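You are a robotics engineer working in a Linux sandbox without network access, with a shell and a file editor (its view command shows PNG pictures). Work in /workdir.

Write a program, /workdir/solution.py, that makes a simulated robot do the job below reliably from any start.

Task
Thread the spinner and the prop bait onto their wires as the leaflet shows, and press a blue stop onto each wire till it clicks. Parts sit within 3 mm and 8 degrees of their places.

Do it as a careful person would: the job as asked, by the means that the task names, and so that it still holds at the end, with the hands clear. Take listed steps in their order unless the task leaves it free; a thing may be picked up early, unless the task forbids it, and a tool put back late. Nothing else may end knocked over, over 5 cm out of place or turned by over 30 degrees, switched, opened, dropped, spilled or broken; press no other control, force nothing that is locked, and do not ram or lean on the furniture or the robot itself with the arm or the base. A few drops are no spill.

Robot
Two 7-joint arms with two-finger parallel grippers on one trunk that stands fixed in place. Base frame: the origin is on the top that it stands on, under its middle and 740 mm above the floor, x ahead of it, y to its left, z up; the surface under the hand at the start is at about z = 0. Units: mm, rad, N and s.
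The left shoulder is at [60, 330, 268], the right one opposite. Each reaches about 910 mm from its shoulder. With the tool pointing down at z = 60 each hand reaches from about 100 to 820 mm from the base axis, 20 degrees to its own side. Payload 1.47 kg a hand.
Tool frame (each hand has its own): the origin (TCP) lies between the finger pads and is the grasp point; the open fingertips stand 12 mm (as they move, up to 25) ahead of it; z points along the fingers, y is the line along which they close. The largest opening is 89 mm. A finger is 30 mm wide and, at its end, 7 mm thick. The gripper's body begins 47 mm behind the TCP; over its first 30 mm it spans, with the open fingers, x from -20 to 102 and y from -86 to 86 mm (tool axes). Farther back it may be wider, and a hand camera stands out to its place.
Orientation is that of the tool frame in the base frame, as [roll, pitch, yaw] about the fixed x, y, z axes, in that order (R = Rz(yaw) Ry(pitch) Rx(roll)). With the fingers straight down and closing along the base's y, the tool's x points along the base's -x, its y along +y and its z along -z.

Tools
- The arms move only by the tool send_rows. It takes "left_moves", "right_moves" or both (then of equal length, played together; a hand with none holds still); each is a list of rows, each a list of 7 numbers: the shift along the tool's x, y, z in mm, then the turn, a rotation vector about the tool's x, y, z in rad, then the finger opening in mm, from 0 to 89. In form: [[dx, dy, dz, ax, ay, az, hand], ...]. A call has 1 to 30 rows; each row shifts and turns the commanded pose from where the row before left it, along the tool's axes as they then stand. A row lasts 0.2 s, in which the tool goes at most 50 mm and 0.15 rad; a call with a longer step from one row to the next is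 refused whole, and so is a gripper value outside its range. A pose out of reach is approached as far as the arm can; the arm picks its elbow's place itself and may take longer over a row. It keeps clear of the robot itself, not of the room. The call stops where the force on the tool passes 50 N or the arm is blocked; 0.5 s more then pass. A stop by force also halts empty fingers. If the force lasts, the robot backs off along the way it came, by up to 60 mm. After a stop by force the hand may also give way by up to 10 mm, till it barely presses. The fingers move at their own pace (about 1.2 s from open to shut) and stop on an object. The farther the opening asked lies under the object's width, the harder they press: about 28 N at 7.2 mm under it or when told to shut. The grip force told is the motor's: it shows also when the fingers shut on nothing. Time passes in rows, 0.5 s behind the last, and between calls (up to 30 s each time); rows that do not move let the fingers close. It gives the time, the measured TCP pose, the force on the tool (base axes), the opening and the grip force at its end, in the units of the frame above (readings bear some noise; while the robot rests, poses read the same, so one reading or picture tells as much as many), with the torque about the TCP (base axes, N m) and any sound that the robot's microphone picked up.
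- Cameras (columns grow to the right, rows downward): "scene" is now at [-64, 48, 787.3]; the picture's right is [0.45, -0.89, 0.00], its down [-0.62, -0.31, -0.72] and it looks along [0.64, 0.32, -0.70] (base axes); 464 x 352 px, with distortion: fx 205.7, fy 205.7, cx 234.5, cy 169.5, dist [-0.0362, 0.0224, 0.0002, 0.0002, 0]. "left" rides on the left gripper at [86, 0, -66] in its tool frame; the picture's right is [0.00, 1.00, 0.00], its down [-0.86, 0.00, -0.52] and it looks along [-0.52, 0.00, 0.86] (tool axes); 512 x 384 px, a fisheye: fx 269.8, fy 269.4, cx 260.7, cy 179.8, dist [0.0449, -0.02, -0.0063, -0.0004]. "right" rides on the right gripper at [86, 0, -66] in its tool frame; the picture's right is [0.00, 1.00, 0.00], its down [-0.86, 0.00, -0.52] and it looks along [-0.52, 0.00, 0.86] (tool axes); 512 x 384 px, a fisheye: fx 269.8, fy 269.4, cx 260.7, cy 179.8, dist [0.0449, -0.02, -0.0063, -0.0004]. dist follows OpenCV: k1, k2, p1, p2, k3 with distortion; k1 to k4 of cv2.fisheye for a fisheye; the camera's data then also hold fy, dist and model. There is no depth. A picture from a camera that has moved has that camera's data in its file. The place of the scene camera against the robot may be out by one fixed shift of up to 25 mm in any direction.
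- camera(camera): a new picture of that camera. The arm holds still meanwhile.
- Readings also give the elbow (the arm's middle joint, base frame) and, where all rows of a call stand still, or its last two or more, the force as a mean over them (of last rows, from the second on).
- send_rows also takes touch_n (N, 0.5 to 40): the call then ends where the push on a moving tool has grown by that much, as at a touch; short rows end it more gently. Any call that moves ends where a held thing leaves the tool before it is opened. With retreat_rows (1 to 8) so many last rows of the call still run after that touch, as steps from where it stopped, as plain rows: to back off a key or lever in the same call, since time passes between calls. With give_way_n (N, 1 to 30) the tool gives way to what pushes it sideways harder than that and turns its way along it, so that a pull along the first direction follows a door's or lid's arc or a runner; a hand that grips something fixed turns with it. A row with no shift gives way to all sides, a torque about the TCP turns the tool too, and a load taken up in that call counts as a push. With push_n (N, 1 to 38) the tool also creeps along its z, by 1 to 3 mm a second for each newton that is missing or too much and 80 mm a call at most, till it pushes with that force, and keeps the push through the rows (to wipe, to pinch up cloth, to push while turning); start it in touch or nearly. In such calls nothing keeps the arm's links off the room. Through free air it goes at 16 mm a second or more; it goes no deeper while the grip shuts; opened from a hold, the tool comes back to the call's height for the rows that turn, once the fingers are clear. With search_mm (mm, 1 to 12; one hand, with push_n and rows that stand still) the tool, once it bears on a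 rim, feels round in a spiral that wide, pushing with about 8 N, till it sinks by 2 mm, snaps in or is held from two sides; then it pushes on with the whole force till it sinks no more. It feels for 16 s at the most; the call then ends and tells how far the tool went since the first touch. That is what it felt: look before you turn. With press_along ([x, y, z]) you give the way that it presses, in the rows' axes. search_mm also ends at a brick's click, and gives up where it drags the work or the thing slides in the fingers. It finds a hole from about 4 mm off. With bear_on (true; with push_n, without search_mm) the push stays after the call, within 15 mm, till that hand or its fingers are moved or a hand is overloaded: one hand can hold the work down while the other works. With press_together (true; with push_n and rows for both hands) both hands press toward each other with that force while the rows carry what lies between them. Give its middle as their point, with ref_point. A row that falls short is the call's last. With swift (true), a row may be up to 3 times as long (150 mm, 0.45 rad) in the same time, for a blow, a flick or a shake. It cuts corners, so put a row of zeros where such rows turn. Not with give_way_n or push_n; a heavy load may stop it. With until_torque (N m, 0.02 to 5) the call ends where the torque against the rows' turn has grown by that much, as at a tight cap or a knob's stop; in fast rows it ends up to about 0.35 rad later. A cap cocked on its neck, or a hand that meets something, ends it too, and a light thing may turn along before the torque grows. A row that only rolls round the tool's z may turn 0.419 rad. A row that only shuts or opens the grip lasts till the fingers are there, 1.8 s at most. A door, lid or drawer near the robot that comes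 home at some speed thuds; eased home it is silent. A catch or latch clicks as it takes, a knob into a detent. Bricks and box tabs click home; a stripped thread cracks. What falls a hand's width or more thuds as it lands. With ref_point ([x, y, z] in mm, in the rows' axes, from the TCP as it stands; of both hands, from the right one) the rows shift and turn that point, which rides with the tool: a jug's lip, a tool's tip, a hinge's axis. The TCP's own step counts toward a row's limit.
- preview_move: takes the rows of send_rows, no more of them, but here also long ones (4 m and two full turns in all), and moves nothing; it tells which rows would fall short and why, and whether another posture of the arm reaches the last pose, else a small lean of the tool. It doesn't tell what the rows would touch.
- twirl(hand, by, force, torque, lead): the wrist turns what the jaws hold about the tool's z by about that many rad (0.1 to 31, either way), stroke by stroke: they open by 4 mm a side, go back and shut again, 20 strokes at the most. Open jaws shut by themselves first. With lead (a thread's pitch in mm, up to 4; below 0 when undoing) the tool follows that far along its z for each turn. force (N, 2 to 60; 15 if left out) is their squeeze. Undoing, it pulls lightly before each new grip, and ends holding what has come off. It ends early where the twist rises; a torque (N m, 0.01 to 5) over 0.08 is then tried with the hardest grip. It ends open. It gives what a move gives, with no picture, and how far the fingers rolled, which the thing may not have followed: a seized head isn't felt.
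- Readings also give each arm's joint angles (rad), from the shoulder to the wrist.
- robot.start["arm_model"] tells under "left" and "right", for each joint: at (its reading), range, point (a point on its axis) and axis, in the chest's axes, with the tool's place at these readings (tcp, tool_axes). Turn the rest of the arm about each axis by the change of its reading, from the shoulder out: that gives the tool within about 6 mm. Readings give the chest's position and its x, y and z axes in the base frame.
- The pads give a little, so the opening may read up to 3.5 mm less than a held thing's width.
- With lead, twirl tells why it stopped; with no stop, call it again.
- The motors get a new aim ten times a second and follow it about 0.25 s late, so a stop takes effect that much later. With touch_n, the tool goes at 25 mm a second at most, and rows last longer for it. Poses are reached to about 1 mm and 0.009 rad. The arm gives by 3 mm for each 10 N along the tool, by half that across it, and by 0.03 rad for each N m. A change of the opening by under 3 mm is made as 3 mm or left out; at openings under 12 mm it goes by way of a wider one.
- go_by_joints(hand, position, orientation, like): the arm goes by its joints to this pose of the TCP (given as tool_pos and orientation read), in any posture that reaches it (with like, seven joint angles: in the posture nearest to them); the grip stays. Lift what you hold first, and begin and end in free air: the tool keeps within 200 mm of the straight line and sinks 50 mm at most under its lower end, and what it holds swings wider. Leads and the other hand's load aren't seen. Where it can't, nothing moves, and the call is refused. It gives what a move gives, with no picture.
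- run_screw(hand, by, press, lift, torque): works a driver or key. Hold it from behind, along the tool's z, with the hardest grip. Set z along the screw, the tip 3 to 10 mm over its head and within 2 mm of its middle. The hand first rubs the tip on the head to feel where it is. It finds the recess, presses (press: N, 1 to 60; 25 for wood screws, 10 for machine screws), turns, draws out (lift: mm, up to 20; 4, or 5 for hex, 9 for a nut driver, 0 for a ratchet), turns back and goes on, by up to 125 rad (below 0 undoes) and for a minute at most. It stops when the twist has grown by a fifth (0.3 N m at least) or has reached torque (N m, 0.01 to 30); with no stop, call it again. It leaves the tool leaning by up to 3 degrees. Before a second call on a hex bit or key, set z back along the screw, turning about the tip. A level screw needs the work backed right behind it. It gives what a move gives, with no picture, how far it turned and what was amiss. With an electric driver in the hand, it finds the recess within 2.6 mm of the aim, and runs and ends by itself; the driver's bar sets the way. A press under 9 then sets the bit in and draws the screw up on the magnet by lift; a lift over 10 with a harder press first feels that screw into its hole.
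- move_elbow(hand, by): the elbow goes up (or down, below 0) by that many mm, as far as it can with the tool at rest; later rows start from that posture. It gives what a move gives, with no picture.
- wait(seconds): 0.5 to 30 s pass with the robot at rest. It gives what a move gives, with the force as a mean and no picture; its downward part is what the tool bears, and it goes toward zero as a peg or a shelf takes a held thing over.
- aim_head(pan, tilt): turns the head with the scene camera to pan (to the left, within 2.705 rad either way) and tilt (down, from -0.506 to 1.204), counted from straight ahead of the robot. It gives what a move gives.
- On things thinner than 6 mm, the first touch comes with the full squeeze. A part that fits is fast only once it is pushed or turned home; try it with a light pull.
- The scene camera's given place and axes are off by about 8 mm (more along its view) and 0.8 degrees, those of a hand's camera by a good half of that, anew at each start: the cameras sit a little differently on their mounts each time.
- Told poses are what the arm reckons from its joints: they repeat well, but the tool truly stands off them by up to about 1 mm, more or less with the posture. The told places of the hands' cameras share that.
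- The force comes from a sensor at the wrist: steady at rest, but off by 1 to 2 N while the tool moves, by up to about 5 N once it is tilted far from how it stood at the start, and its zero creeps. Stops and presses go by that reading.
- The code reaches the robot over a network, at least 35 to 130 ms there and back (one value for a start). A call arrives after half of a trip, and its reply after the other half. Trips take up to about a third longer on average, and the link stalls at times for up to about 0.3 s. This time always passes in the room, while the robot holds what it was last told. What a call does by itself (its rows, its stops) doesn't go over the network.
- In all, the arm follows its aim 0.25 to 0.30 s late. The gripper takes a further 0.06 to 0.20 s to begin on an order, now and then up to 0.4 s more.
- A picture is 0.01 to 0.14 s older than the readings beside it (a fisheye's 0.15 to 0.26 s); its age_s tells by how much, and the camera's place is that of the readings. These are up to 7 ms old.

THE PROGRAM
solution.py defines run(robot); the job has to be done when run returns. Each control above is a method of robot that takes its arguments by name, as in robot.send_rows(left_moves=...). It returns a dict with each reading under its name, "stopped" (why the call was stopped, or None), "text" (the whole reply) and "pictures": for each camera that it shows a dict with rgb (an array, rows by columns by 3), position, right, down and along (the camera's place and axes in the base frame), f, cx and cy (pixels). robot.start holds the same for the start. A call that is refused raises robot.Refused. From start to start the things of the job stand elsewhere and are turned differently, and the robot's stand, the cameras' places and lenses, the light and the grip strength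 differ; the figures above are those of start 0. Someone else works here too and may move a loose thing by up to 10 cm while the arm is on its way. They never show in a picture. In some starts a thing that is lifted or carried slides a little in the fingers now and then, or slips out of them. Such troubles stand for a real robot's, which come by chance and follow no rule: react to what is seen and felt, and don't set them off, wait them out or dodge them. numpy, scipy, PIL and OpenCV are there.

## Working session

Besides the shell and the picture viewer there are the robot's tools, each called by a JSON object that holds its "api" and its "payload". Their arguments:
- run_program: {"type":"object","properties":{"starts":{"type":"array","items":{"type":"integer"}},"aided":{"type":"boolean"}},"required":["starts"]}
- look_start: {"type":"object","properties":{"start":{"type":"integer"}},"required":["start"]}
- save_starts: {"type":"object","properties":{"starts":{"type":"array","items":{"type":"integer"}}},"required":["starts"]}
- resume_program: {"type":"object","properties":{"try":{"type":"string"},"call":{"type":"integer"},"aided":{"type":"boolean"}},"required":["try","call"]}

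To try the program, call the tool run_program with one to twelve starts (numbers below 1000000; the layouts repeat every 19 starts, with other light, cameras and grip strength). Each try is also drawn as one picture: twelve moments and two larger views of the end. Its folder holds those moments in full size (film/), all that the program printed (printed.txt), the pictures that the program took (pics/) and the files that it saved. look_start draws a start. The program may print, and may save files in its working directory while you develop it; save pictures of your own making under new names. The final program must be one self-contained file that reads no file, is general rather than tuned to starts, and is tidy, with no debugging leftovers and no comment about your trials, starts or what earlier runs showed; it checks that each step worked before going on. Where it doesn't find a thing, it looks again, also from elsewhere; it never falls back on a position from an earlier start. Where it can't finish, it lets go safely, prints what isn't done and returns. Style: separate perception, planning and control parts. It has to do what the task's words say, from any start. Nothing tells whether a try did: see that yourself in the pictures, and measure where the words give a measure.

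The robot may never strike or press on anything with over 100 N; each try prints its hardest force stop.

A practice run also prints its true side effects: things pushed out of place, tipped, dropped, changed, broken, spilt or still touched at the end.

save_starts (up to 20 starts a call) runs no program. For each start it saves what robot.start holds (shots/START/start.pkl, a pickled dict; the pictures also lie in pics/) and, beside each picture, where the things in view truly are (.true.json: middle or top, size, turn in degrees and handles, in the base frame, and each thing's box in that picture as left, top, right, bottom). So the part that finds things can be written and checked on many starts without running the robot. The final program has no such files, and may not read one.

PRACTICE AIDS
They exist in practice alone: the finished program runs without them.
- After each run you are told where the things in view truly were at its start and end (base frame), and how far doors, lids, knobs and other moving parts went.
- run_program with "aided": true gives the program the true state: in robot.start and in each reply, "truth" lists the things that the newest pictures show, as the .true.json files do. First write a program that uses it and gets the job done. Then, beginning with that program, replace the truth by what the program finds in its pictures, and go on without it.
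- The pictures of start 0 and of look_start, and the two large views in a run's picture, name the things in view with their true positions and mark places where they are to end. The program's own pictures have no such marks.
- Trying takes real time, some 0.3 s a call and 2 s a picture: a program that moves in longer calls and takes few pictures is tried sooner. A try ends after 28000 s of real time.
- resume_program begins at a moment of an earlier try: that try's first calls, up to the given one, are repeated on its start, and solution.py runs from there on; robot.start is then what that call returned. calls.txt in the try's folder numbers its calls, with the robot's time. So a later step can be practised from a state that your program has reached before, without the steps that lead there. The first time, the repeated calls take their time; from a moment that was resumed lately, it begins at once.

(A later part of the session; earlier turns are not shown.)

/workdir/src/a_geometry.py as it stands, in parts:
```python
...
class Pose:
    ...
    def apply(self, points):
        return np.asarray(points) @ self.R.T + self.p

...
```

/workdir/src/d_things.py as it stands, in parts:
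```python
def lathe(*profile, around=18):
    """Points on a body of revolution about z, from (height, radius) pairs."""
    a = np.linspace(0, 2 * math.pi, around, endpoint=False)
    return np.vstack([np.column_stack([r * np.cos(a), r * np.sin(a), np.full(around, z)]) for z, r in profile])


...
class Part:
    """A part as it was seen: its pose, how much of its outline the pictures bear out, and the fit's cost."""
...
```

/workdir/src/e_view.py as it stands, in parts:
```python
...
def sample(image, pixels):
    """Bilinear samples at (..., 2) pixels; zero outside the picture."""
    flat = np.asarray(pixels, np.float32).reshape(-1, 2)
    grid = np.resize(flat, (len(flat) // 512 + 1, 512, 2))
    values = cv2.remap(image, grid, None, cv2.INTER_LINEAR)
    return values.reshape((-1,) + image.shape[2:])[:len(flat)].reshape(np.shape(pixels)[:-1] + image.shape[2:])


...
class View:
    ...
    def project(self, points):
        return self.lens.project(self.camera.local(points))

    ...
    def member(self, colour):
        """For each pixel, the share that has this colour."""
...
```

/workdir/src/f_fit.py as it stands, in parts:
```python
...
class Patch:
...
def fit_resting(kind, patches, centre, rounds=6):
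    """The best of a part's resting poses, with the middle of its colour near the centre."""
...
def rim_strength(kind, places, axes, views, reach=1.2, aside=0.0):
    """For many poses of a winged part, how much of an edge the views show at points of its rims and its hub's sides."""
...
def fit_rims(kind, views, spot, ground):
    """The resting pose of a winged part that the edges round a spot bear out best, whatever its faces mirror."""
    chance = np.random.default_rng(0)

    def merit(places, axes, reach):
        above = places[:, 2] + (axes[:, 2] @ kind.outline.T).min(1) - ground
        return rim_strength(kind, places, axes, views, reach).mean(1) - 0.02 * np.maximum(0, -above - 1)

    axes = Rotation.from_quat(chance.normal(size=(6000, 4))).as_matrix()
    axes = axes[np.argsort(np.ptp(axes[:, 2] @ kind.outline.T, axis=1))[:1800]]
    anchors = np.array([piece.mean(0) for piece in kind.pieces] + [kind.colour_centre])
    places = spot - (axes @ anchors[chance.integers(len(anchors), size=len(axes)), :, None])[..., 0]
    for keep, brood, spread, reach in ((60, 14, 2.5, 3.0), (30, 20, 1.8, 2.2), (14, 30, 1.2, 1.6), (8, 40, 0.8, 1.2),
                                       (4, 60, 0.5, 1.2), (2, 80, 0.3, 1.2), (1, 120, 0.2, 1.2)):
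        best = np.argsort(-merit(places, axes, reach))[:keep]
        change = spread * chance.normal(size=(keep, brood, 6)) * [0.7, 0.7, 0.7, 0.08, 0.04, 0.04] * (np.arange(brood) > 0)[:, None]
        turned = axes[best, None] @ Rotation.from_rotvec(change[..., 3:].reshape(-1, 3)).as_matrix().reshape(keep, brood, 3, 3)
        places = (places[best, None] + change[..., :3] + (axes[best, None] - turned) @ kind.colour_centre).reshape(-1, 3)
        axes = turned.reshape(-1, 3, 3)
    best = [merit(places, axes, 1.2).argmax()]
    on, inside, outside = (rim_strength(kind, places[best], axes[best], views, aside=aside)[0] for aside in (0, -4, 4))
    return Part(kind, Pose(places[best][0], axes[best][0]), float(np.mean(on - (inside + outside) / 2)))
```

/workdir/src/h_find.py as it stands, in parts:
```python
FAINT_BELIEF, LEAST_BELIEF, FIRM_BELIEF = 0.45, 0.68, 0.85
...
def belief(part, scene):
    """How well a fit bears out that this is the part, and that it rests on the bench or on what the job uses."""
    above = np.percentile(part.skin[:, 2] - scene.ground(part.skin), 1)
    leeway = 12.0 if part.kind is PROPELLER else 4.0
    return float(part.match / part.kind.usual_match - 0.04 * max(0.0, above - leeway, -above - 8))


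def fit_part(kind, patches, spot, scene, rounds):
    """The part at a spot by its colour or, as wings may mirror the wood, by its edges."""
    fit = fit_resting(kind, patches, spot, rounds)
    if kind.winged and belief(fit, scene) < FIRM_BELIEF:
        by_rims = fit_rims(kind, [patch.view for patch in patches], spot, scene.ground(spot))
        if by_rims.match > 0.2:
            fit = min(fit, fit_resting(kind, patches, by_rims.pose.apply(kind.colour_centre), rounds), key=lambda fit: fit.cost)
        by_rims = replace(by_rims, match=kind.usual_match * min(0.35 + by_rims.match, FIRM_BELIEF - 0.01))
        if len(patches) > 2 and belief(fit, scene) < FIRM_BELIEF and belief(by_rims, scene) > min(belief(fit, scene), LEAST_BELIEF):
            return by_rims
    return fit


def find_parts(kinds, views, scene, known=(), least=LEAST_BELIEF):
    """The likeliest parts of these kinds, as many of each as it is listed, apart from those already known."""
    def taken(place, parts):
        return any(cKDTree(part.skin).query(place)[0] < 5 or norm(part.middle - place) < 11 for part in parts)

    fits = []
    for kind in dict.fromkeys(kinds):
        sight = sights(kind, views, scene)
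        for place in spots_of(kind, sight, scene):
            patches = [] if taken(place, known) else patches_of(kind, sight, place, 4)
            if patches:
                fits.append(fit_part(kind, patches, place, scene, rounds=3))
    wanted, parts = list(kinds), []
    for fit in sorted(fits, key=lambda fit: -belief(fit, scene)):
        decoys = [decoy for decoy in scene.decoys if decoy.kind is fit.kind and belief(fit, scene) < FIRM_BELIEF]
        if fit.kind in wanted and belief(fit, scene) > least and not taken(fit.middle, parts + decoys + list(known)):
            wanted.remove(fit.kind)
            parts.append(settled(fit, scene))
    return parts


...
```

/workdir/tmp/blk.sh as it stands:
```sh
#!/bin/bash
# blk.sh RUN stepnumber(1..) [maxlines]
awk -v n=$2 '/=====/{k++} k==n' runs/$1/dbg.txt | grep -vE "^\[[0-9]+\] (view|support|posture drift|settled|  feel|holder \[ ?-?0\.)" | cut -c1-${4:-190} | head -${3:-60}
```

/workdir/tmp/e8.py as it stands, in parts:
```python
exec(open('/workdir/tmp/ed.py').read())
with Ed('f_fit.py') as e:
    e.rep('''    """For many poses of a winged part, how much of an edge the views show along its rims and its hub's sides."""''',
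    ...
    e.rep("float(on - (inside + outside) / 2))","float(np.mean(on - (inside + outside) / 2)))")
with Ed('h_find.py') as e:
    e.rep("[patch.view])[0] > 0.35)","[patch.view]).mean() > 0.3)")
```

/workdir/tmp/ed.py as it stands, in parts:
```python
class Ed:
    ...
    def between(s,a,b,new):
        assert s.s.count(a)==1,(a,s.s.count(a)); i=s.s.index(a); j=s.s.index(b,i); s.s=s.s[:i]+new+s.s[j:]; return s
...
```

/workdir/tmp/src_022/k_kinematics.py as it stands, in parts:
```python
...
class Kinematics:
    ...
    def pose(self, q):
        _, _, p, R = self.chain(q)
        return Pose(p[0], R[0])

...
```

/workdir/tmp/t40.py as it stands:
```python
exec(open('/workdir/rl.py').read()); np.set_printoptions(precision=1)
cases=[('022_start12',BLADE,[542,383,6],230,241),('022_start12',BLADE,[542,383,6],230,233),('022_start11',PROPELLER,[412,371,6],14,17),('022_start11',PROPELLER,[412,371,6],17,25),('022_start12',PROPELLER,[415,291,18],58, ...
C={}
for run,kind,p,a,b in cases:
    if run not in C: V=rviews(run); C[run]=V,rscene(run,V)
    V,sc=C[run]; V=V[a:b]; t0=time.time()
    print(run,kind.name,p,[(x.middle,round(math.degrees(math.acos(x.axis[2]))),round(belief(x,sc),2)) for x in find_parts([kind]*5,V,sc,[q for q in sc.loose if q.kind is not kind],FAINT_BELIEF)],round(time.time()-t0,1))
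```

```bash
cd /workdir; cat > tmp/e9.py <<'EOF'
exec(open('/workdir/tmp/ed.py').read())
with Ed('f_fit.py') as e:
    e.between('''    best = [merit(places, axes, 1.2).argmax()]''','''\n\n\ndef XXXX''' if False else '''    return Part(kind, Pose(places[best][0]''','''    best = merit(places, axes, 1.2).argmax()
''')
    i=e.s.index('    return Part(kind, Pose(places[best][0]')
    e.s=e.s[:i]+'''    pose = Pose(places[best], axes[best])
    return Part(kind, pose, rim_match(kind, pose, views))


def rim_match(kind, pose, views):
    """High where edges run all along the rims, but not beside them, and the hub has the part's colour."""
    on, inside, outside = (rim_strength(kind, pose.p[None], pose.R[None], views, aside=aside)[0] for aside in (0, -4, 4))
    hub = pose.apply(lathe((4, 2), (8, 2), around=4))
    colour = np.mean([sample(view.member(kind.colour), view.project(hub)) for view in views])
    weakest = np.percentile(np.convolve(on, np.ones(5) / 5, "valid"), 15)
    return kind.usual_match * float(np.mean(on - (inside + outside) / 2) + 0.5 * weakest + 0.45 * min(colour, 0.7) - 0.2)
'''
with Ed('h_find.py') as e:
    e.between('''        if by_rims.match > 0.2:''','''def find_parts(''','''        if belief(by_rims, scene) > FAINT_BELIEF:
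            again = fit_resting(kind, patches, by_rims.pose.apply(kind.colour_centre), rounds)
            fit = again if again.cost < fit.cost else fit
            if len(patches) > 2 and belief(fit, scene) < min(FIRM_BELIEF, belief(by_rims, scene) + 0.1):
                return replace(by_rims, match=min(by_rims.match, 0.98 * FIRM_BELIEF * kind.usual_match))
    return fit


''')
EOF
python tmp/e9.py; python tmp/t40.py & (tmp/blk.sh 022_start7 2 45 170; tmp/blk.sh 022_start17 2 30 170); wait
```

```text
[103] ===== skirt spinner 167.1
[103] no grasp [887.6 527.8  13.3] [0.8 0.6 0. ]
[121] again skirt [887.2 527.3  13.3] [0.8 0.6 0.2] 1.27 [0.89] 4
[121] grasp [887.2 527.3  15.9] az 7 lean 48 Lt 122 pad [-4.   0.  16.9] z 19 SHIFT op 48.84400025727547 [-0.3  0.9  0.2  1.   0.   0.4 -0.2]
[128] again skirt [887.  527.3  13.3] [0.8 0.6 0.2] 1.28 [0.91] 6
[132] closed 16.4 [-0.3 -0.4  0.5]
[134] in hand 1.6 score 52 next 40
[143] set down [521.2 525.3  12.5] [ 0.9  0.5 -0. ]
[145] no grasp [521.2 525.3  12.5] [ 0.9  0.5 -0. ]
[180] again skirt [519.5 523.5   9.1] [ 1.   0.1 -0.2] 1.3 [0.89] 6
[180] grasp [519.5 523.5  10.2] az 8 lean -9 Lt 90 pad [-4.   0.  21.9] z 36  op 28.4 [-0.2  0.3 -0.2  1.5  0.   1.5 -0.3]
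[188] again skirt [519.2 523.5   9.5] [ 1.   0.1 -0.1] 1.29 [0.89] 8
[194] MISSED 8.0
[196] no grasp [519.2 523.5  10.6] [ 1.   0.1 -0.1]
[237] again skirt [508.2 522.5  -0.7] [-0.1 -0.  -1. ] 0.52 [0.78] 6
[237] again skirt [519.4 523.8   9.3] [ 1.   0.1 -0.2] 1.29 [0.89] 6
[237] grasp [519.4 523.8  10.4] az 8 lean -9 Lt 90 pad [-9.4  0.  22.2] z 36  op 28.4 [-0.2  0.3 -0.2  1.5  0.   1.5 -0.3]
[245] again skirt [519.2 523.8   9.6] [ 1.   0.1 -0.1] 1.28 [0.9] 8
[251] MISSED 9.1
[253] no grasp [519.2 523.8  10.6] [ 1.   0.1 -0.1]
[289] again skirt [519.5 524.8   9.4] [ 1.   0.1 -0.2] 1.29 [0.89] 6
[289] grasp [519.5 524.8  10.3] az 7 lean -9 Lt 90 pad [-4.   0.  21.7] z 36  op 28.4 [-0.2  0.3 -0.2  1.5  0.   1.5 -0.3]
[297] again skirt [519.4 524.8   9.6] [ 1.   0.1 -0.1] 1.29 [0.89] 8
[303] MISSED 6.6
[305] no grasp [519.4 524.8  10.5] [ 1.   0.1 -0.1]
[341] again skirt [519.  524.4   8.9] [ 1.   0.1 -0.2] 1.29 [0.88] 6
[341] grasp [519.  524.4  10.3] az 7 lean -9 Lt 90 pad [-4.   0.  21.8] z 36  op 28.4 [-0.2  0.3 -0.2  1.5  0.   1.5 -0.3]
[349] again skirt [518.7 524.5   9.3] [ 1.   0.1 -0.1] 1.28 [0.88] 8
[353] MISSED 8.0
[355] no grasp [518.7 524.5  10.7] [ 1.   0.1 -0.1]
[396] again skirt [518.2 524.8   9.2] [ 1.   0.1 -0.2] 1.29 [0.89] 6
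[396] grasp [518.2 524.8  10.3] az 7 lean -9 Lt 90 pad [-9.4  0.  22.2] z 36  op 28.4 [-0.2  0.3 -0.2  1.5  0.   1.5 -0.3]
[404] again skirt [518.3 523.1  10.2] [ 1.  -0.  -0.1] 1.23 [0.85] 8
[404] grasp [518.3 523.1  11.2] az -3 lean 6 Lt 100 pad [-12.2   0.   22.2] z 36  op 28.4 [-0.1 -0.  -0.2  2.  -0.3  1.  -0.2]
[411] again skirt [518.1 525.    9.4] [ 1.   0.1 -0.1] 1.29 [0.9] 10
[411] grasp [518.1 525.   10.6] az 7 lean -7 Lt 90 pad [-8.7  0.  20.9] z 36  op 28.4 [-0.2  0.3 -0.2  1.6  0.   1.4 -0.3]
[418] again skirt [518.  525.    9.5] [ 1.   0.1 -0.1] 1.29 [0.9] 12
[422] MISSED 8.8
[424] no grasp [518.  525.   10.8] [ 1.   0.1 -0.1]
[460] again skirt [518.3 525.3   9.2] [ 1.   0.1 -0.2] 1.3 [0.89] 6
[460] grasp [518.3 525.3  10.2] az 7 lean -9 Lt 90 pad [-4.  0. 22.] z 36  op 28.4 [-0.2  0.3 -0.2  1.5 -0.   1.5 -0.3]
[468] again skirt [518.1 525.3   9.5] [ 1.   0.1 -0.1] 1.29 [0.88] 8
[472] MISSED 6.3
[474] no grasp [518.1 525.3  10.5] [ 1.   0.1 -0.1]
[510] again skirt [517.5 525.8   8.8] [ 1.   0.1 -0.2] 1.29 [0.88] 6
[107] ===== skirt spinner 165.3
[107] grasp [818.9 548.4  21. ] az 16 lean 46 Lt 46 pad [-7.5  0.  17.4] z 36  op 28.4 [-0.3  0.6  0.1  1.4 -0.1  0.3  0.1]
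[115] again skirt [818.7 548.2  24.9] [-0. -0.  1.] 1.04 [0.65] 2
[121] closed 16.0 [ 0.3 -0.5 -0. ]
[123] in hand -0.0 score 216 next 122
[123] thread plan -30 -90 40.0 [-0.2 -0.3 -0.1  2.4  1.   0.7 -1.6]
[133] in hand 0.2 score 438 next 263
[133] INJECT [483.5 317.5 245.5]
[134] heard thud
[135] SLIPPED 0.0 [483.6 317.6 245.5] None
[155] look for skirt [(array([399.3, 179.2,  23. ]), array([-0.5, -0.9, -0.1]))]
[155] no grasp [399.3 179.2  23. ] [-0.5 -0.9 -0.1]
[192] again skirt [400.8 178.4  21.4] [-0.3 -0.9 -0.1] 1.24 [0.92] 6
[192] grasp [400.8 178.4  22.5] az -110 lean 2 Lt 100 pad [-8.5  0.  18.5] z 36  op 28.4 [ 0.1 -0.4  0.3  2.3  0.2  1.2 -1.6]
[202] again skirt [404.8 189.2  10.4] [ 0.   0.1 -1. ] 0.52 [0.84] 8
[202] again skirt [400.  178.9  21.2] [-0.5 -0.9 -0.1] 1.27 [0.85] 8
[207] MISSED 8.7
[209] no grasp [400.  178.9  22.5] [-0.5 -0.9 -0.1]
[242] again skirt [399.7 179.   21.1] [-0.4 -0.9 -0.2] 1.28 [0.92] 6
[242] grasp [399.7 179.   22.1] az -117 lean 0 Lt 100 pad [-9.2  0.  19.1] z 36  op 28.4 [ 0.6 -0.4 -0.1  2.3 -0.   1.2 -1.5]
[252] again skirt [399.7 179.1  21.2] [-0.5 -0.9 -0.1] 1.27 [0.84] 8
[256] MISSED 8.7
[258] no grasp [399.7 179.1  22.4] [-0.5 -0.9 -0.1]
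[289] again skirt [400.6 178.3  21.2] [-0.5 -0.8 -0.1] 1.28 [0.9] 6
[289] grasp [400.6 178.3  22.7] az -121 lean 3 Lt 100 pad [-8.1  0.  18.1] z 36  op 28.4 [ 0.5 -0.4 -0.   2.3  0.1  1.2 -1.7]
[299] again skirt [406.3 187.9  10.7] [ 0.1  0.1 -1. ] 0.53 [0.82] 8
[299] again skirt [400.6 178.5  21.3] [-0.5 -0.8 -0.1] 1.28 [0.85] 8
[303] MISSED 8.7
[305] no grasp [400.6 178.5  22.7] [-0.5 -0.8 -0.1]
[337] again skirt [401.2 177.9  21. ] [-0.5 -0.8 -0.2] 1.27 [0.91] 6
022_start12 spinner blade [542, 383, 6] [(array([542.3, 382.5,   5.3]), 138, 1.03)] 1.8
022_start12 spinner blade [542, 383, 6] [(array([542.6, 382.1,   5.5]), 24, 1.03), (array([567.7, 203.3,  23.1]), 34, 0.47)] 1.4
022_start11 propeller [412, 371, 6] [(array([446.1, 246. ,  26. ]), 0, 0.91), (array([410.7, 370. ,   7.5]), 19, 0.83), (array([310. ,  94. ,   7.2]), 14, 0.54), (array([364.9,   7.3,  15.2]), 16, 0.49), (array([ 584. , -101.1,   12.9]), 29, 0.48)] 5.8
022_start11 propeller [412, 371, 6] [(array([412.2, 370.1,   6.5]), 78, 0.83), (array([409.1, 448.6,  14.4]), 150, 0.73), (array([446. , 245.9,  26.9]), 11, 0.71), (array([843.8, 735.2,  12.6]), 27, 0.68), (array([532. , -38.2,  11.1]), 141, 0.64)] 18.7
022_start12 propeller [415, 291, 18] [(array([482.4, 420.8,  10.1]), 58, 0.63), (array([600.5, 275.4,  20.9]), 105, 0.52), (array([413.5, 292.8,  22.9]), 82, 0.5), (array([366.6,   0.1,   7.8]), 16, 0.47), (array([374.2,  28.6,   7.3]), 11, 0.46)] 3.4
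022_start16 propeller [477, 391, 6] [(array([588.4, 446.3,  23.6]), 151, 0.76), (array([660.9, 358. ,  28.2]), 137, 0.75), (array([476.4, 391.9,  10.2]), 147, 0.71), (array([327.5, -59.4,   6.8]), 9, 0.49), (array([622.6, 347.5,  11.3]), 92, 0.48)] 6.0
022_start16 propeller [477, 391, 6] [(array([476.9, 391.1,   6.2]), 97, 0.76), (array([674.3, 349.8,  14.3]), 14, 0.76), (array([623.6, 347.7,  10.9]), 44, 0.52), (array([573.9, 425.4,  10.3]), 68, 0.47), (array([616.7, 457.9,  11.6]), 23, 0.61)] 3.2
```

```bash
cd /workdir && wc -l src/*.py && cat solution.py && cat dev.py && ls runs | tail -30
```

```text
   117 src/a_geometry.py
    26 src/b_camera.py
    58 src/c_hand.py
   142 src/d_things.py
   185 src/d_zfixtures.py
   186 src/e_view.py
   213 src/f_fit.py
    59 src/g_plan.py
   451 src/h_find.py
    75 src/k_kinematics.py
    65 src/l_space.py
   515 src/m_planner.py
   125 src/p_arm.py
   553 src/q_job.py
  2770 total
exec(open('/workdir/dev.py').read())
_main=run
def run(robot): dev_run(robot,_main)
"""development helpers: loads the sources into one namespace"""
import glob,pickle,json,os,sys,time
for _f in sorted(glob.glob('/workdir/src/*.py'))+['/workdir/hooks.py']:
    exec(compile(open(_f).read(),_f,'exec'))
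def load(f): return pickle.load(open(f,'rb'))
CAMERA_PLACE=CAMERA_MOUNT.p
010_start21
010_start3
010_start5
010_start7
011_start0
012_start0
013_start0
014_start9
015_start9
016_start9
017_start5
018_start0
018_start3
018_start4
019_start3
020_start3
021_start0
021_start1
021_start12
021_start4
021_start6
021_start7
022_start10
022_start11
022_start12
022_start13
022_start16
022_start17
022_start7
022_start8
```

```bash
cd /workdir && cat src/q_job.py
```

```text
# Camera places for the survey, as distance and bearing from the left shoulder, with the hand's azimuth and lean.
SURVEY = ((470, 27, 27, 0), (560, 22, 20, 31), (715, 22, 25, 31), (785, 11, 15, 31), (660, 3, 5, 31), (530, 0, 0, 31),
          (540, -18, -15, 31), (450, -22, -25, 5), (440, 3, 0, 0))
SURVEY_HEIGHT = 340.0
SURVEY_SWAYS = (0.0, 0.2, -0.15)
# Where to feel for the wire, ahead and to the left of where it is seen; the camera looks again before each group.
THREADING_OFFSETS = (((0, 0),), ((0, 0), (2.5, 0), (-2.5, 0)), ((0, 2.5), (0, -2.5), (5, 0), (-5, 0)),
                     ((3, 3), (-3, 3), (-3, -3), (3, -3)))
YAW_TOLERANCES = np.radians((5, 6.5, 6.5, 6.5, 6.5))
CARRYING_STRIDE = 70.0      # short hops keep the hand slow, so that a part that slips is not flung


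class Job:
    def __init__(self, robot):
        self.robot = robot
        self.arm = Arm(robot, "left")
        self.scene = None
        self.first_seen = []
        self.steps_left = list(STEPS)
        self.survey_posture = None
        self.setbacks = Setbacks()
        self.carried = None

    def planner(self, but=None):
        return Planner(self.arm.kinematics, self.scene, self.arm.joints, self.setbacks, but)

    # ---- getting about ----

    def park_other_arm(self):
        other = Arm(self.robot, "right")
        x, y, _ = other.kinematics.shoulder + [270, 130, 0]
        high = raised(other.pose, 350.0)
        other.move(high, Pose(np.array([x, y, high.p[2]]), high.R))

    def rise(self):
        if self.arm.aim.p[2] < TRAVEL_HEIGHT - 2:
            self.arm.move(raised(self.arm.aim), step=30)

    def travel(self, pose, posture):
        """Goes up, and over to travelling height above the pose. True if it got there."""
        arm, goal = self.arm, raised(pose)
        self.rise()
        if np.abs(posture - arm.joints).max() < 0.15 and arm.move(goal, step=20):
            return True
        for _ in range(3):
            route = self.planner().route(posture, CARRYING_STRIDE if self.carried else math.inf)
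            if route is None:
                DBG('no route', posture, arm.joints)
                break
            refused = next((q for q in route[:-1] if not arm.swing(arm.kinematics.pose(q), q)), None)
            if refused is None:
                if arm.swing(goal, posture):
                    return True
                break
            self.setbacks.postures.append(refused)
        self.setbacks.postures.append(posture)
        return False

    def view_from(self, *way):
        self.arm.move(*way, step=30, rest=2)
        return self.arm.look()

    def views_of(self, place, directions, distance):
        """Views of a place along each of the (azimuth from the arm's, slant) directions that the arm can manage."""
        views = []
        self.arm.move(raised(self.arm.aim), opening=0)
        for azimuth, slant in directions:
            planner = self.planner()
            stroke = planner.viewing(place, planner.radial(place) + azimuth, slant, distance)
            if stroke and self.travel(stroke.poses[0], stroke.posture):
                views.append(self.view_from(stroke.poses[0]))
        return views

    def wide_views_of(self, place):
        return self.views_of(place * [1, 1, 0], [(1.0, 0.25), (-1.0, 0.25), (0.0, 0.35)], SURVEY_HEIGHT + 20)

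    def study(self, part):
        """Close views of a part from above and from all round."""
        directions = [(0.0, 0.2)] + [(azimuth, 0.85) for azimuth in (1.5, 0.5, -0.5, -1.5, math.pi)]
        return self.views_of(part.middle, directions, 190.0)

    # ---- looking round ----

    def survey_views(self, sway=0.0):
        """Views straight down over all of the bench that the arm reaches; a sway moves them all."""
        arm, poses = self.arm, []
        for distance, bearing, azimuth, lean in SURVEY:
            R = tool_axes(math.radians(azimuth) + 2 * sway, math.radians(lean))
            camera = arm.kinematics.shoulder * [1, 1, 0] + distance * heading(math.radians(bearing) + 0.4 * sway)
            poses.append(Pose(camera + SURVEY_HEIGHT * UP - R @ CAMERA_MOUNT.p, R))
        self.rise()
        if self.scene:
            self.travel(arm.kinematics.pose(self.survey_posture), self.survey_posture)
            planner = self.planner()
            poses = [pose if planner.space.hand_room(pose, 0) > 15 else raised(pose, 320.0) for pose in poses]
        arm.move(raised(poses[0]), opening=0)
        self.survey_posture = arm.joints
        return [self.view_from(pose) for pose in poses]

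    def first_survey(self):
        """Finds out how the camera sits, and what is where."""
        arm, views, finger_views = self.arm, [], []
        for sway in SURVEY_SWAYS:
            views += self.survey_views(sway)
            if not finger_views:
                arm.eye.balance(views)
                finger_views = self.finger_views(views)
                seat_camera(arm.eye, finger_views)
                views = [view.afresh() for view in views]
            self.scene = find_scene(views, finger_views)
            if self.scene:
                self.scene.loose = find_parts([kind for kind, _ in STEPS], views, self.scene)
                self.first_seen = list(self.scene.loose)
                self.scene.mark_out()
                DBG_SCENE(self)
                return
        raise Unfinished("the wire holder was not found")

    def finger_views(self, survey):
        """Views of the fingers at three openings, from where the survey showed them against the lightest ground."""
        def lightness(view):
            return np.percentile(view.grey[190:300, 130:390][view.clear[190:300, 130:390] > 0], 15)

        self.arm.move(max(survey, key=lightness).tool)
        views = []
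        for opening in (25, 55, 89):
            self.arm.grip(opening)
            self.arm.move(rest=1)
            views.append(self.arm.look())
        return views

    def missing(self, kind):
        """How many more loose parts of a kind the job needs than are known."""
        return sum(other is kind for other, _ in self.steps_left) - sum(part.kind is kind for part in self.scene.loose)

    def look_for(self, kind, views):
        """Adds the missing parts of this kind to the scene, as far as the views show them. True if they show any."""
        found = find_parts([kind] * self.missing(kind), views, self.scene, self.scene.loose) if views else []
        self.scene.loose += found
        DBG('look for', kind.name, [(part.middle, part.axis) for part in found])
        return bool(found)

    def search(self, kind, near=None):
        """Looks for a missing part round where it was, all over the bench, and then at what is faintly like it."""
        scene, views = self.scene, [] if near is None else self.wide_views_of(near)
        if self.look_for(kind, views):
            return True
        missing = self.missing(kind)
        for sway in SURVEY_SWAYS:
            survey = self.survey_views(sway)
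            self.follow_holder(survey)
            scene.loose = find_parts([other for other, _ in self.steps_left], survey, scene)
            DBG_SCENE(self)
            if self.missing(kind) < missing:
                return True
            views += survey
        for suspect in find_parts([kind] * 4, views, scene, scene.loose, FAINT_BELIEF):
            DBG('suspect', suspect.middle, suspect.match)
            part = find_again(suspect, self.study(suspect), scene)
            if part:
                scene.loose.append(part)
                return True
            scene.decoys.append(suspect)
        return False

    def follow_holder(self, views):
        """Brings the holder's place up to date. True if the views show it."""
        holder = find_holder_again(self.scene, views)
        DBG('holder', holder and (holder.pose.p - self.scene.holder.pose.p).round(1), holder and round(math.degrees(wrap(holder.yaw - self.scene.holder.yaw)), 1))
        if holder:
            self.scene.holder = holder
        return holder is not None

    def holder_stayed(self, views):
        """Finds the holder again, from elsewhere if these views fail. True if they show it about where it was."""
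        before = self.scene.holder
        if self.follow_holder(views):
            distance, angle = before.pose.gap(self.scene.holder.pose)
            return distance < 5 and angle < 0.06
        if not self.follow_holder(self.wide_views_of(before.pose.p)) and not self.follow_holder(self.survey_views()):
            raise Unfinished("the wire holder was not found again")
        return False

    def approach_holder(self, stroke, opening=None):
        """Goes by the stroke's lookouts. Gives the holder's small shift since it was planned, or None to plan anew."""
        arm, first, before = self.arm, stroke.lookouts[0], self.scene.holder
        low = self.carried and self.planner().low_approach(self.carried, stroke)
        distance, angle = arm.aim.gap(first)
        close = distance < 160 and angle < 0.1 and arm.aim.p[2] > first.p[2] - 5
        DBG('low way', low and [pose.p for pose in low]) if self.carried else 0
        if low:
            views = [self.view_from(*low[:2]), self.view_from(low[2])]
        elif close or self.travel(first, stroke.posture):
            if opening is not None:
                arm.grip(opening)
            views = [self.view_from(pose) for pose in stroke.lookouts]
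        else:
            return None
        if self.carried:
            self.check_grip(views)
        if not self.holder_stayed(views):
            return None
        if low and not (self.planner().can_go(low[3:] + stroke.poses) and arm.move(low[3], step=30)):
            DBG('cannot go on', arm.joints)
            self.rise()
            return None
        return self.scene.holder.pose @ before.pose.inverse()

    # ---- picking ----

    def choose(self, kind):
        """Of the loose parts of a kind, the one that is easiest to take."""
        def effort(part):
            distance = norm((part.middle - self.arm.kinematics.shoulder)[:2])
            return abs(distance - 560) + 300 * (not self.undisturbed(part)) + 150 * self.setbacks.near(part)

        return min((part for part in self.scene.loose if part.kind is kind), key=effort, default=None)

    def undisturbed(self, part):
        """Whether the part stands where it stood at first. Any other is studied from all sides before it is taken."""
        return part.upright and part.match > 0.75 * part.kind.usual_match and not self.setbacks.near(part) and any(
            other.kind is part.kind and norm(other.middle - part.middle) < 8 for other in self.first_seen)

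    def renew(self, part, views):
        """Puts what the views show of a part in its place in the scene. If it has gone, looks for it and gives None."""
        seen = find_again(part, views, self.scene)
        self.scene.loose = [other for other in self.scene.loose if other is not part] + ([seen] if seen else [])
        if seen is None:
            self.scene.decoys.append(part)
            if not self.look_for(part.kind, views[-2:]):
                self.search(part.kind, part.middle)
        return seen

    def reach_for(self, part, wire):
        """Brings the hand over the part. Gives the part as last seen and its grasp, or None to begin afresh."""
        arm, views, studied = self.arm, [], False
        for _ in range(6):
            planner, grasp = self.planner(part), None
            if studied or self.undisturbed(part):
                grasp = planner.grasp(part, wire) or (planner.shifting(part) if studied else None)
            if grasp and views and planner.at_hand(grasp):
                return part, grasp
            DBG_GRASP(self, part, grasp)
            if grasp and self.travel(grasp.hover, grasp.posture):
                arm.grip(grasp.opening)
                views += [self.view_from(grasp.aside), self.view_from(grasp.hover)]
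                DBG('posture drift', (arm.joints - planner.kinematics.solve(grasp.hover.p, grasp.hover.R, grasp.posture)[0][0]).round(2).tolist(), planner.space.arm_room(arm.joints[None]))
                if arm.pose.gap(grasp.hover)[0] > 4:
                    self.setbacks.grasps.append(grasp.tool)
            elif grasp:
                continue
            elif not studied:
                views, studied = views + self.study(part), True
            else:
                raise Unfinished("the hand finds no way to take the part")
            part = self.renew(part, views) if views else part
            if part is None:
                break
        return None

    def take(self, part, grasp):
        """Closes on the part and lifts it. True if the hand has got it."""
        arm, near = self.arm, grasp.hover.toward(grasp.tool, 0.3)
        arm.move(grasp.hover, step=10, opening=grasp.opening)
        if arm.place(near) and not arm.shift(grasp.tool.p - near.p, step=4.0, touch_n=4):
            DBG('touched', arm.pose.p - grasp.tool.p, arm.force)
            arm.shift(1.5 * UP)
        try:
            if arm.pose.p[2] < grasp.tool.p[2] + 3.5 and arm.hold(*grasp.likely_openings):
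                DBG('closed', arm.opening, arm.pose.p - grasp.tool.p)
                miss = (arm.pose.local(grasp.tool.apply(grasp.pad)) - grasp.pad) * [1, 0, 1]
                arm.move(grasp.hover, step=8, rest=2)
                self.scene.loose.remove(part)
                self.carried = grasp.slid(miss)
                self.check_grip([arm.look()])
                return True
            DBG('MISSED', arm.opening)
            self.setbacks.grasps.append(grasp.tool)
        except Slipped:
            pass
        arm.grip(grasp.opening)
        arm.move(grasp.hover, step=10)
        return False

    def check_grip(self, views):
        """Brings the carried part's place in the fingers up to date, and sees that a stop is the right way round."""
        grasp = self.carried
        self.carried = grasp = grasp.slid(find_slide(grasp.kind, grasp.held, grasp.pad, views))
        if grasp.kind is STOP and grasp.threads:
            evidence = np.mean([bore_evidence(Part(STOP, view.tool @ grasp.held), [view]) for view in views])
            DBG('bore in hand', round(evidence, 2))
            if evidence < -0.1:
                self.carried = replace(grasp, held=Part(STOP, grasp.held).flipped, threads=False)

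    def let_go(self):
        self.arm.grip(self.carried.opening)
        self.carried = None

    def set_down(self):
        """Sets the carried part down in the open and adds it to the scene. False if the arm finds no way to."""
        arm, grasp = self.arm, self.carried
        planner = self.planner()
        stroke = planner.setting_down(grasp)
        low = stroke and planner.low_way(grasp, stroke.poses[:1], stroke.poses[1:])
        DBG('low way down', low and [pose.p for pose in low])
        if not (low and arm.move(*low[:2], step=30) or stroke and self.travel(stroke.poses[0], stroke.posture)):
            return False
        arm.move(stroke.poses[0], step=25)
        arm.move(stroke.poses[1].shifted(-2 * UP), step=2.0, touch_n=3)
        part = Part(grasp.kind, arm.pose @ grasp.held)
        DBG('set down', part.middle, part.axis)
        self.let_go()
        arm.move(stroke.poses[0].shifted(20 * UP), step=10)
        self.scene.loose.append(part)
        return True

    # ---- threading ----

    def line_up(self, wire):
        """Brings the carried part near its wire, and sees just where both are. Gives the plan, or None."""
        for _ in range(4):
            plan = self.carried.threads and self.planner().threading(self.carried, wire)[0]
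            if not plan:
                break
            DBG('thread plan', round(math.degrees(azimuth_of(facing(plan.stroke.lookouts[0])))), round(math.degrees(wrap(plan.yaw - self.scene.holder.yaw))), plan.lowest, plan.stroke.posture.round(1))
            shift = self.approach_holder(plan.stroke)
            if shift and self.carried.threads:
                return replace(plan, yaw=plan.yaw + azimuth_of(shift.R[:, 0]))
        return None

    @property
    def foot_height(self):
        return (self.arm.pose @ self.carried.held).p[2]

    def lower(self, to, step):
        """Lets the part's foot down to a height, giving way sideways. True if it got there."""
        for _ in range(4):
            before = self.foot_height
            if self.arm.shift((to - before) * UP, step=step, touch_n=6, give_way_n=1) or self.foot_height < to + 2.5:
                return True
            DBG('  stopped at', round(self.foot_height, 1), self.arm.force)
            if before - self.foot_height < 0.8:
                break
            step = 1.0
        return False

    def wriggle(self):
        """Small circles while bearing down lightly, to get past the step at the bottom of the bore's mouth."""
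        start = self.arm.aim
        circles = [start.shifted(1.5 * heading(i * math.pi / 3) - 0.2 * i * UP) for i in range(13)]
        self.arm.move(*circles, start.shifted(-2.6 * UP), touch_n=7)
        DBG('  wriggled to', round(self.foot_height, 1), self.arm.force)

    def feels_wire(self):
        """Whether a small step along the jaws' line meets the wire, as it does only within the bore."""
        arm = self.arm
        arm.move(rest=2)
        start, along = arm.aim, arm.aim.R[:, 1]
        for side in (1, -1):
            before = arm.force
            arm.move(start.shifted(2.4 * side * along), step=1.2, rest=2)
            push = (before - arm.force) @ along * side
            arm.move(start, rest=2)
            DBG('  feel', round(push, 1))
            if push > 1.3:
                return True
        return False

    def enter(self, plan, wire, offset):
        """One try at getting the wire into the bore. Leaves the part on the wire (True) or over it."""
        arm, grasp, holder = self.arm, self.carried, self.scene.holder
        over = self.planner().over_wires(grasp, wire, plan.yaw).shifted(offset)
        arm.move(over, step=20)
        if arm.place(holding(grasp.held, holder.on_wire(wire, wire.tip + 9), plan.yaw).shifted(offset)):
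            depth = wire.tip - STOP_DEPTH - 1 if grasp.kind is STOP else max(plan.lowest + 1, wire.tip - 14)
            passed = self.lower(depth, 1.0)
            if not passed and self.foot_height < wire.tip - 1.2:
                self.wriggle()
                passed = self.lower(depth, 1.0)
            DBG('enter', passed, ((arm.pose @ grasp.held).p - holder.on_wire(wire, wire.tip)).round(1), arm.force)
            inside = passed or self.foot_height < wire.tip - 4.5
            if inside and (grasp.kind is STOP or not passed):
                arm.shift(1.5 * UP)
            if inside and self.feels_wire():
                return True
        arm.shift((over.p[2] - arm.aim.p[2]) * UP, step=8)
        return False

    def thread(self, wire):
        """Threads the carried part and lets go of it. Gives the plan that it went by, or None if it still holds it."""
        arm, kind = self.arm, self.carried.kind
        arm.clicked = False
        for offsets in THREADING_OFFSETS:
            plan = self.line_up(wire)
            if plan is None:
                return None
            ahead = facing(arm.aim)
            if any(self.enter(plan, wire, x * ahead + y * np.cross(UP, ahead)) for x, y in offsets):
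                break
        else:
            return None
        seat = self.scene.seat(kind, wire)
        if kind is not STOP and self.lower(plan.lowest + 3, 4.0) and plan.lowest < seat + 1:
            arm.shift((seat - 3 - self.foot_height) * UP, step=1.0, touch_n=3, give_way_n=1)
        DBG('seated', round(self.foot_height - seat, 1), arm.force)
        clear = plan.stroke.poses[0].p[2] - arm.aim.p[2]
        self.let_go()
        arm.shift(clear * UP, step=15)
        return plan

    # ---- on the wire ----

    def views_of_stack(self, wire, height):
        return self.views_of(self.scene.holder.on_wire(wire, height), [(1.0, 0.55), (-1.0, 0.55)], 200.0)

    def sits(self, kind, wire, lookouts):
        """Whether the part is seen on its seat, from these poses or from elsewhere. If so, it joins the stack."""
        views = [self.view_from(pose) for pose in lookouts]
        for _ in range(2):
            views = views or self.views_of_stack(wire, self.scene.seat(kind, wire))
            self.follow_holder(views)
            part = find_on_wire(kind, wire, self.scene, views)
            if part:
                self.scene.stack(wire, part)
                return True
            views = []
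        return False

    def twist(self, kind, over, *arc):
        """Comes down on a threaded part, takes it along the arc as far as it follows freely, and goes back."""
        arm, above = self.arm, arc[0].shifted(min(16.0, over.p[2] - arc[0].p[2]) * UP)
        DBG('turning', round(math.degrees(azimuth_of(facing(over)))), round(math.degrees(azimuth_of(facing(arc[-1])))), round(math.degrees(lean_of(over))))
        if (arm.place(over, step=20) and arm.shift(above.p - over.p, step=5.0, touch_n=4)
                and arm.place(above) and arm.shift(arc[0].p - above.p, step=3.0, touch_n=3)):
            arm.grip(0)
            DBG('  holds', arm.opening, arm.force)
            bias = arm.aim.p - arc[0].p
            arm.move(*[pose.shifted(bias + 0.8 * UP) for pose in arc], step=2.0, touch_n=4)
            DBG('  turned', arm.pose.gap(arc[-1]), arm.force)
            arm.grip(kind.grip_width + TURNING_SLACK)
        arm.move(raised(arm.aim, over.p[2]), step=12)
        reached = min(range(len(arc)), key=lambda i: arm.aim.gap(arc[i])[1])
        arm.move(*[raised(pose, over.p[2]) for pose in arc[reached::-1]])

    def straighten(self, wire):
        """Turns the top part about its wire until it points as the leaflet shows."""
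        arm, stack = self.arm, self.scene.stacks[wire]
        for tolerance in YAW_TOLERANCES:
            top = stack[-1]
            askew = wrap(top.yaw, top.kind.yaw_period)
            DBG('askew', round(math.degrees(askew), 1))
            stroke = abs(askew) > tolerance and self.planner(top).turning(self.scene.threaded([wire])[-1], -askew)
            if not stroke:
                return
            shift = self.approach_holder(stroke, top.kind.grip_width + TURNING_SLACK)
            if shift:
                self.twist(top.kind, *[shift @ pose for pose in stroke.poses])
                stack.pop()
                if not self.sits(top.kind, wire, stroke.lookouts):
                    stack.append(top)

    def press_stop(self, wire):
        """Presses the stop with the shut fingertips, harder step by step. True if it clicks."""
        arm, stroke = self.arm, self.planner().pressing(wire)
        shift = stroke and self.approach_holder(stroke, 0)
        if not shift:
            return False
        over = shift @ stroke.poses[0]
        top = self.scene.holder.on_wire(wire, wire.tip - STOP_DEPTH + STOP.height + tip_reach(0))
        arm.move(over, step=20)
        arm.place(Pose(top + 9 * UP, over.R))
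        arm.clicked, free = False, arm.force[2]
        arm.shift(-14 * UP, step=1.0, touch_n=5)
        DBG('press touch', arm.pose.p - top, arm.force)
        for _ in range(12):
            if arm.clicked or arm.force[2] - free > 33 or arm.pose.p[2] < top[2] - 4:
                break
            arm.shift(-1.5 * UP, rest=2)
            DBG('press', arm.pose.p - top, arm.force)
        arm.move(over, step=6)
        return arm.clicked

    # ---- the steps ----

    def bring(self, kind, wire):
        """One try at getting a part of this kind onto the wire. True if it sits there."""
        part = self.choose(kind)
        if part is None:
            if not self.search(kind):
                raise Unfinished("the part was not found")
            return False
        reached = self.reach_for(part, wire)
        if not reached or not self.take(*reached):
            return False
        try:
            plan = self.thread(wire)
            if not plan:
                self.setbacks.grasps.append(self.carried.tool)
                if not self.set_down():
                    raise Unfinished("the part could neither be threaded nor set down")
                return False
        except Slipped:
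            place = self.arm.pose.p
            self.let_go()
            self.rise()
            if norm((place - self.scene.holder.on_wire(wire, 0))[:2]) < 35 and self.sits(kind, wire, ()):
                return True
            self.search(kind, place)
            return False
        if not self.sits(kind, wire, plan.stroke.lookouts):
            if self.search(kind, self.scene.holder.on_wire(wire, 0)):
                return False
            # The wire was felt in its bore, and it lies nowhere else.
            self.scene.stack(wire, self.scene.seated(kind, wire, plan.yaw))
        return True

    def do_step(self, kind, wire):
        self.setbacks.postures.clear()
        if not any(self.bring(kind, wire) for _ in range(12)):
            raise Unfinished("the part could not be brought onto its wire")
        if kind.yaw_period:
            self.straighten(wire)
        if kind is STOP and not (self.arm.clicked or any(self.press_stop(wire) for _ in range(4))):
            raise Unfinished("the stop did not click")

    def wind_up(self):
        """Leaves the hand empty and clear of everything."""
        try:
            if self.carried and not self.set_down():
                self.let_go()
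        except Slipped:
            self.let_go()
        self.rise()

    def run(self):
        try:
            self.park_other_arm()
            self.first_survey()
            while self.steps_left:
                DBG('=====', self.steps_left[0][0].name, self.steps_left[0][1].name, self.arm.reading["time"])
                self.do_step(*self.steps_left[0])
                self.steps_left.pop(0)
            print("Both lures are threaded, and both stops clicked.")
        except (Unfinished, Slipped, self.robot.Refused) as reason:
            left = ", ".join(f"{kind.name} on the {wire.name}" for kind, wire in self.steps_left)
            print(f"Not done: {left}. Stopped because {reason}.")
        self.wind_up()


def run(robot):
    Job(robot).run()
```

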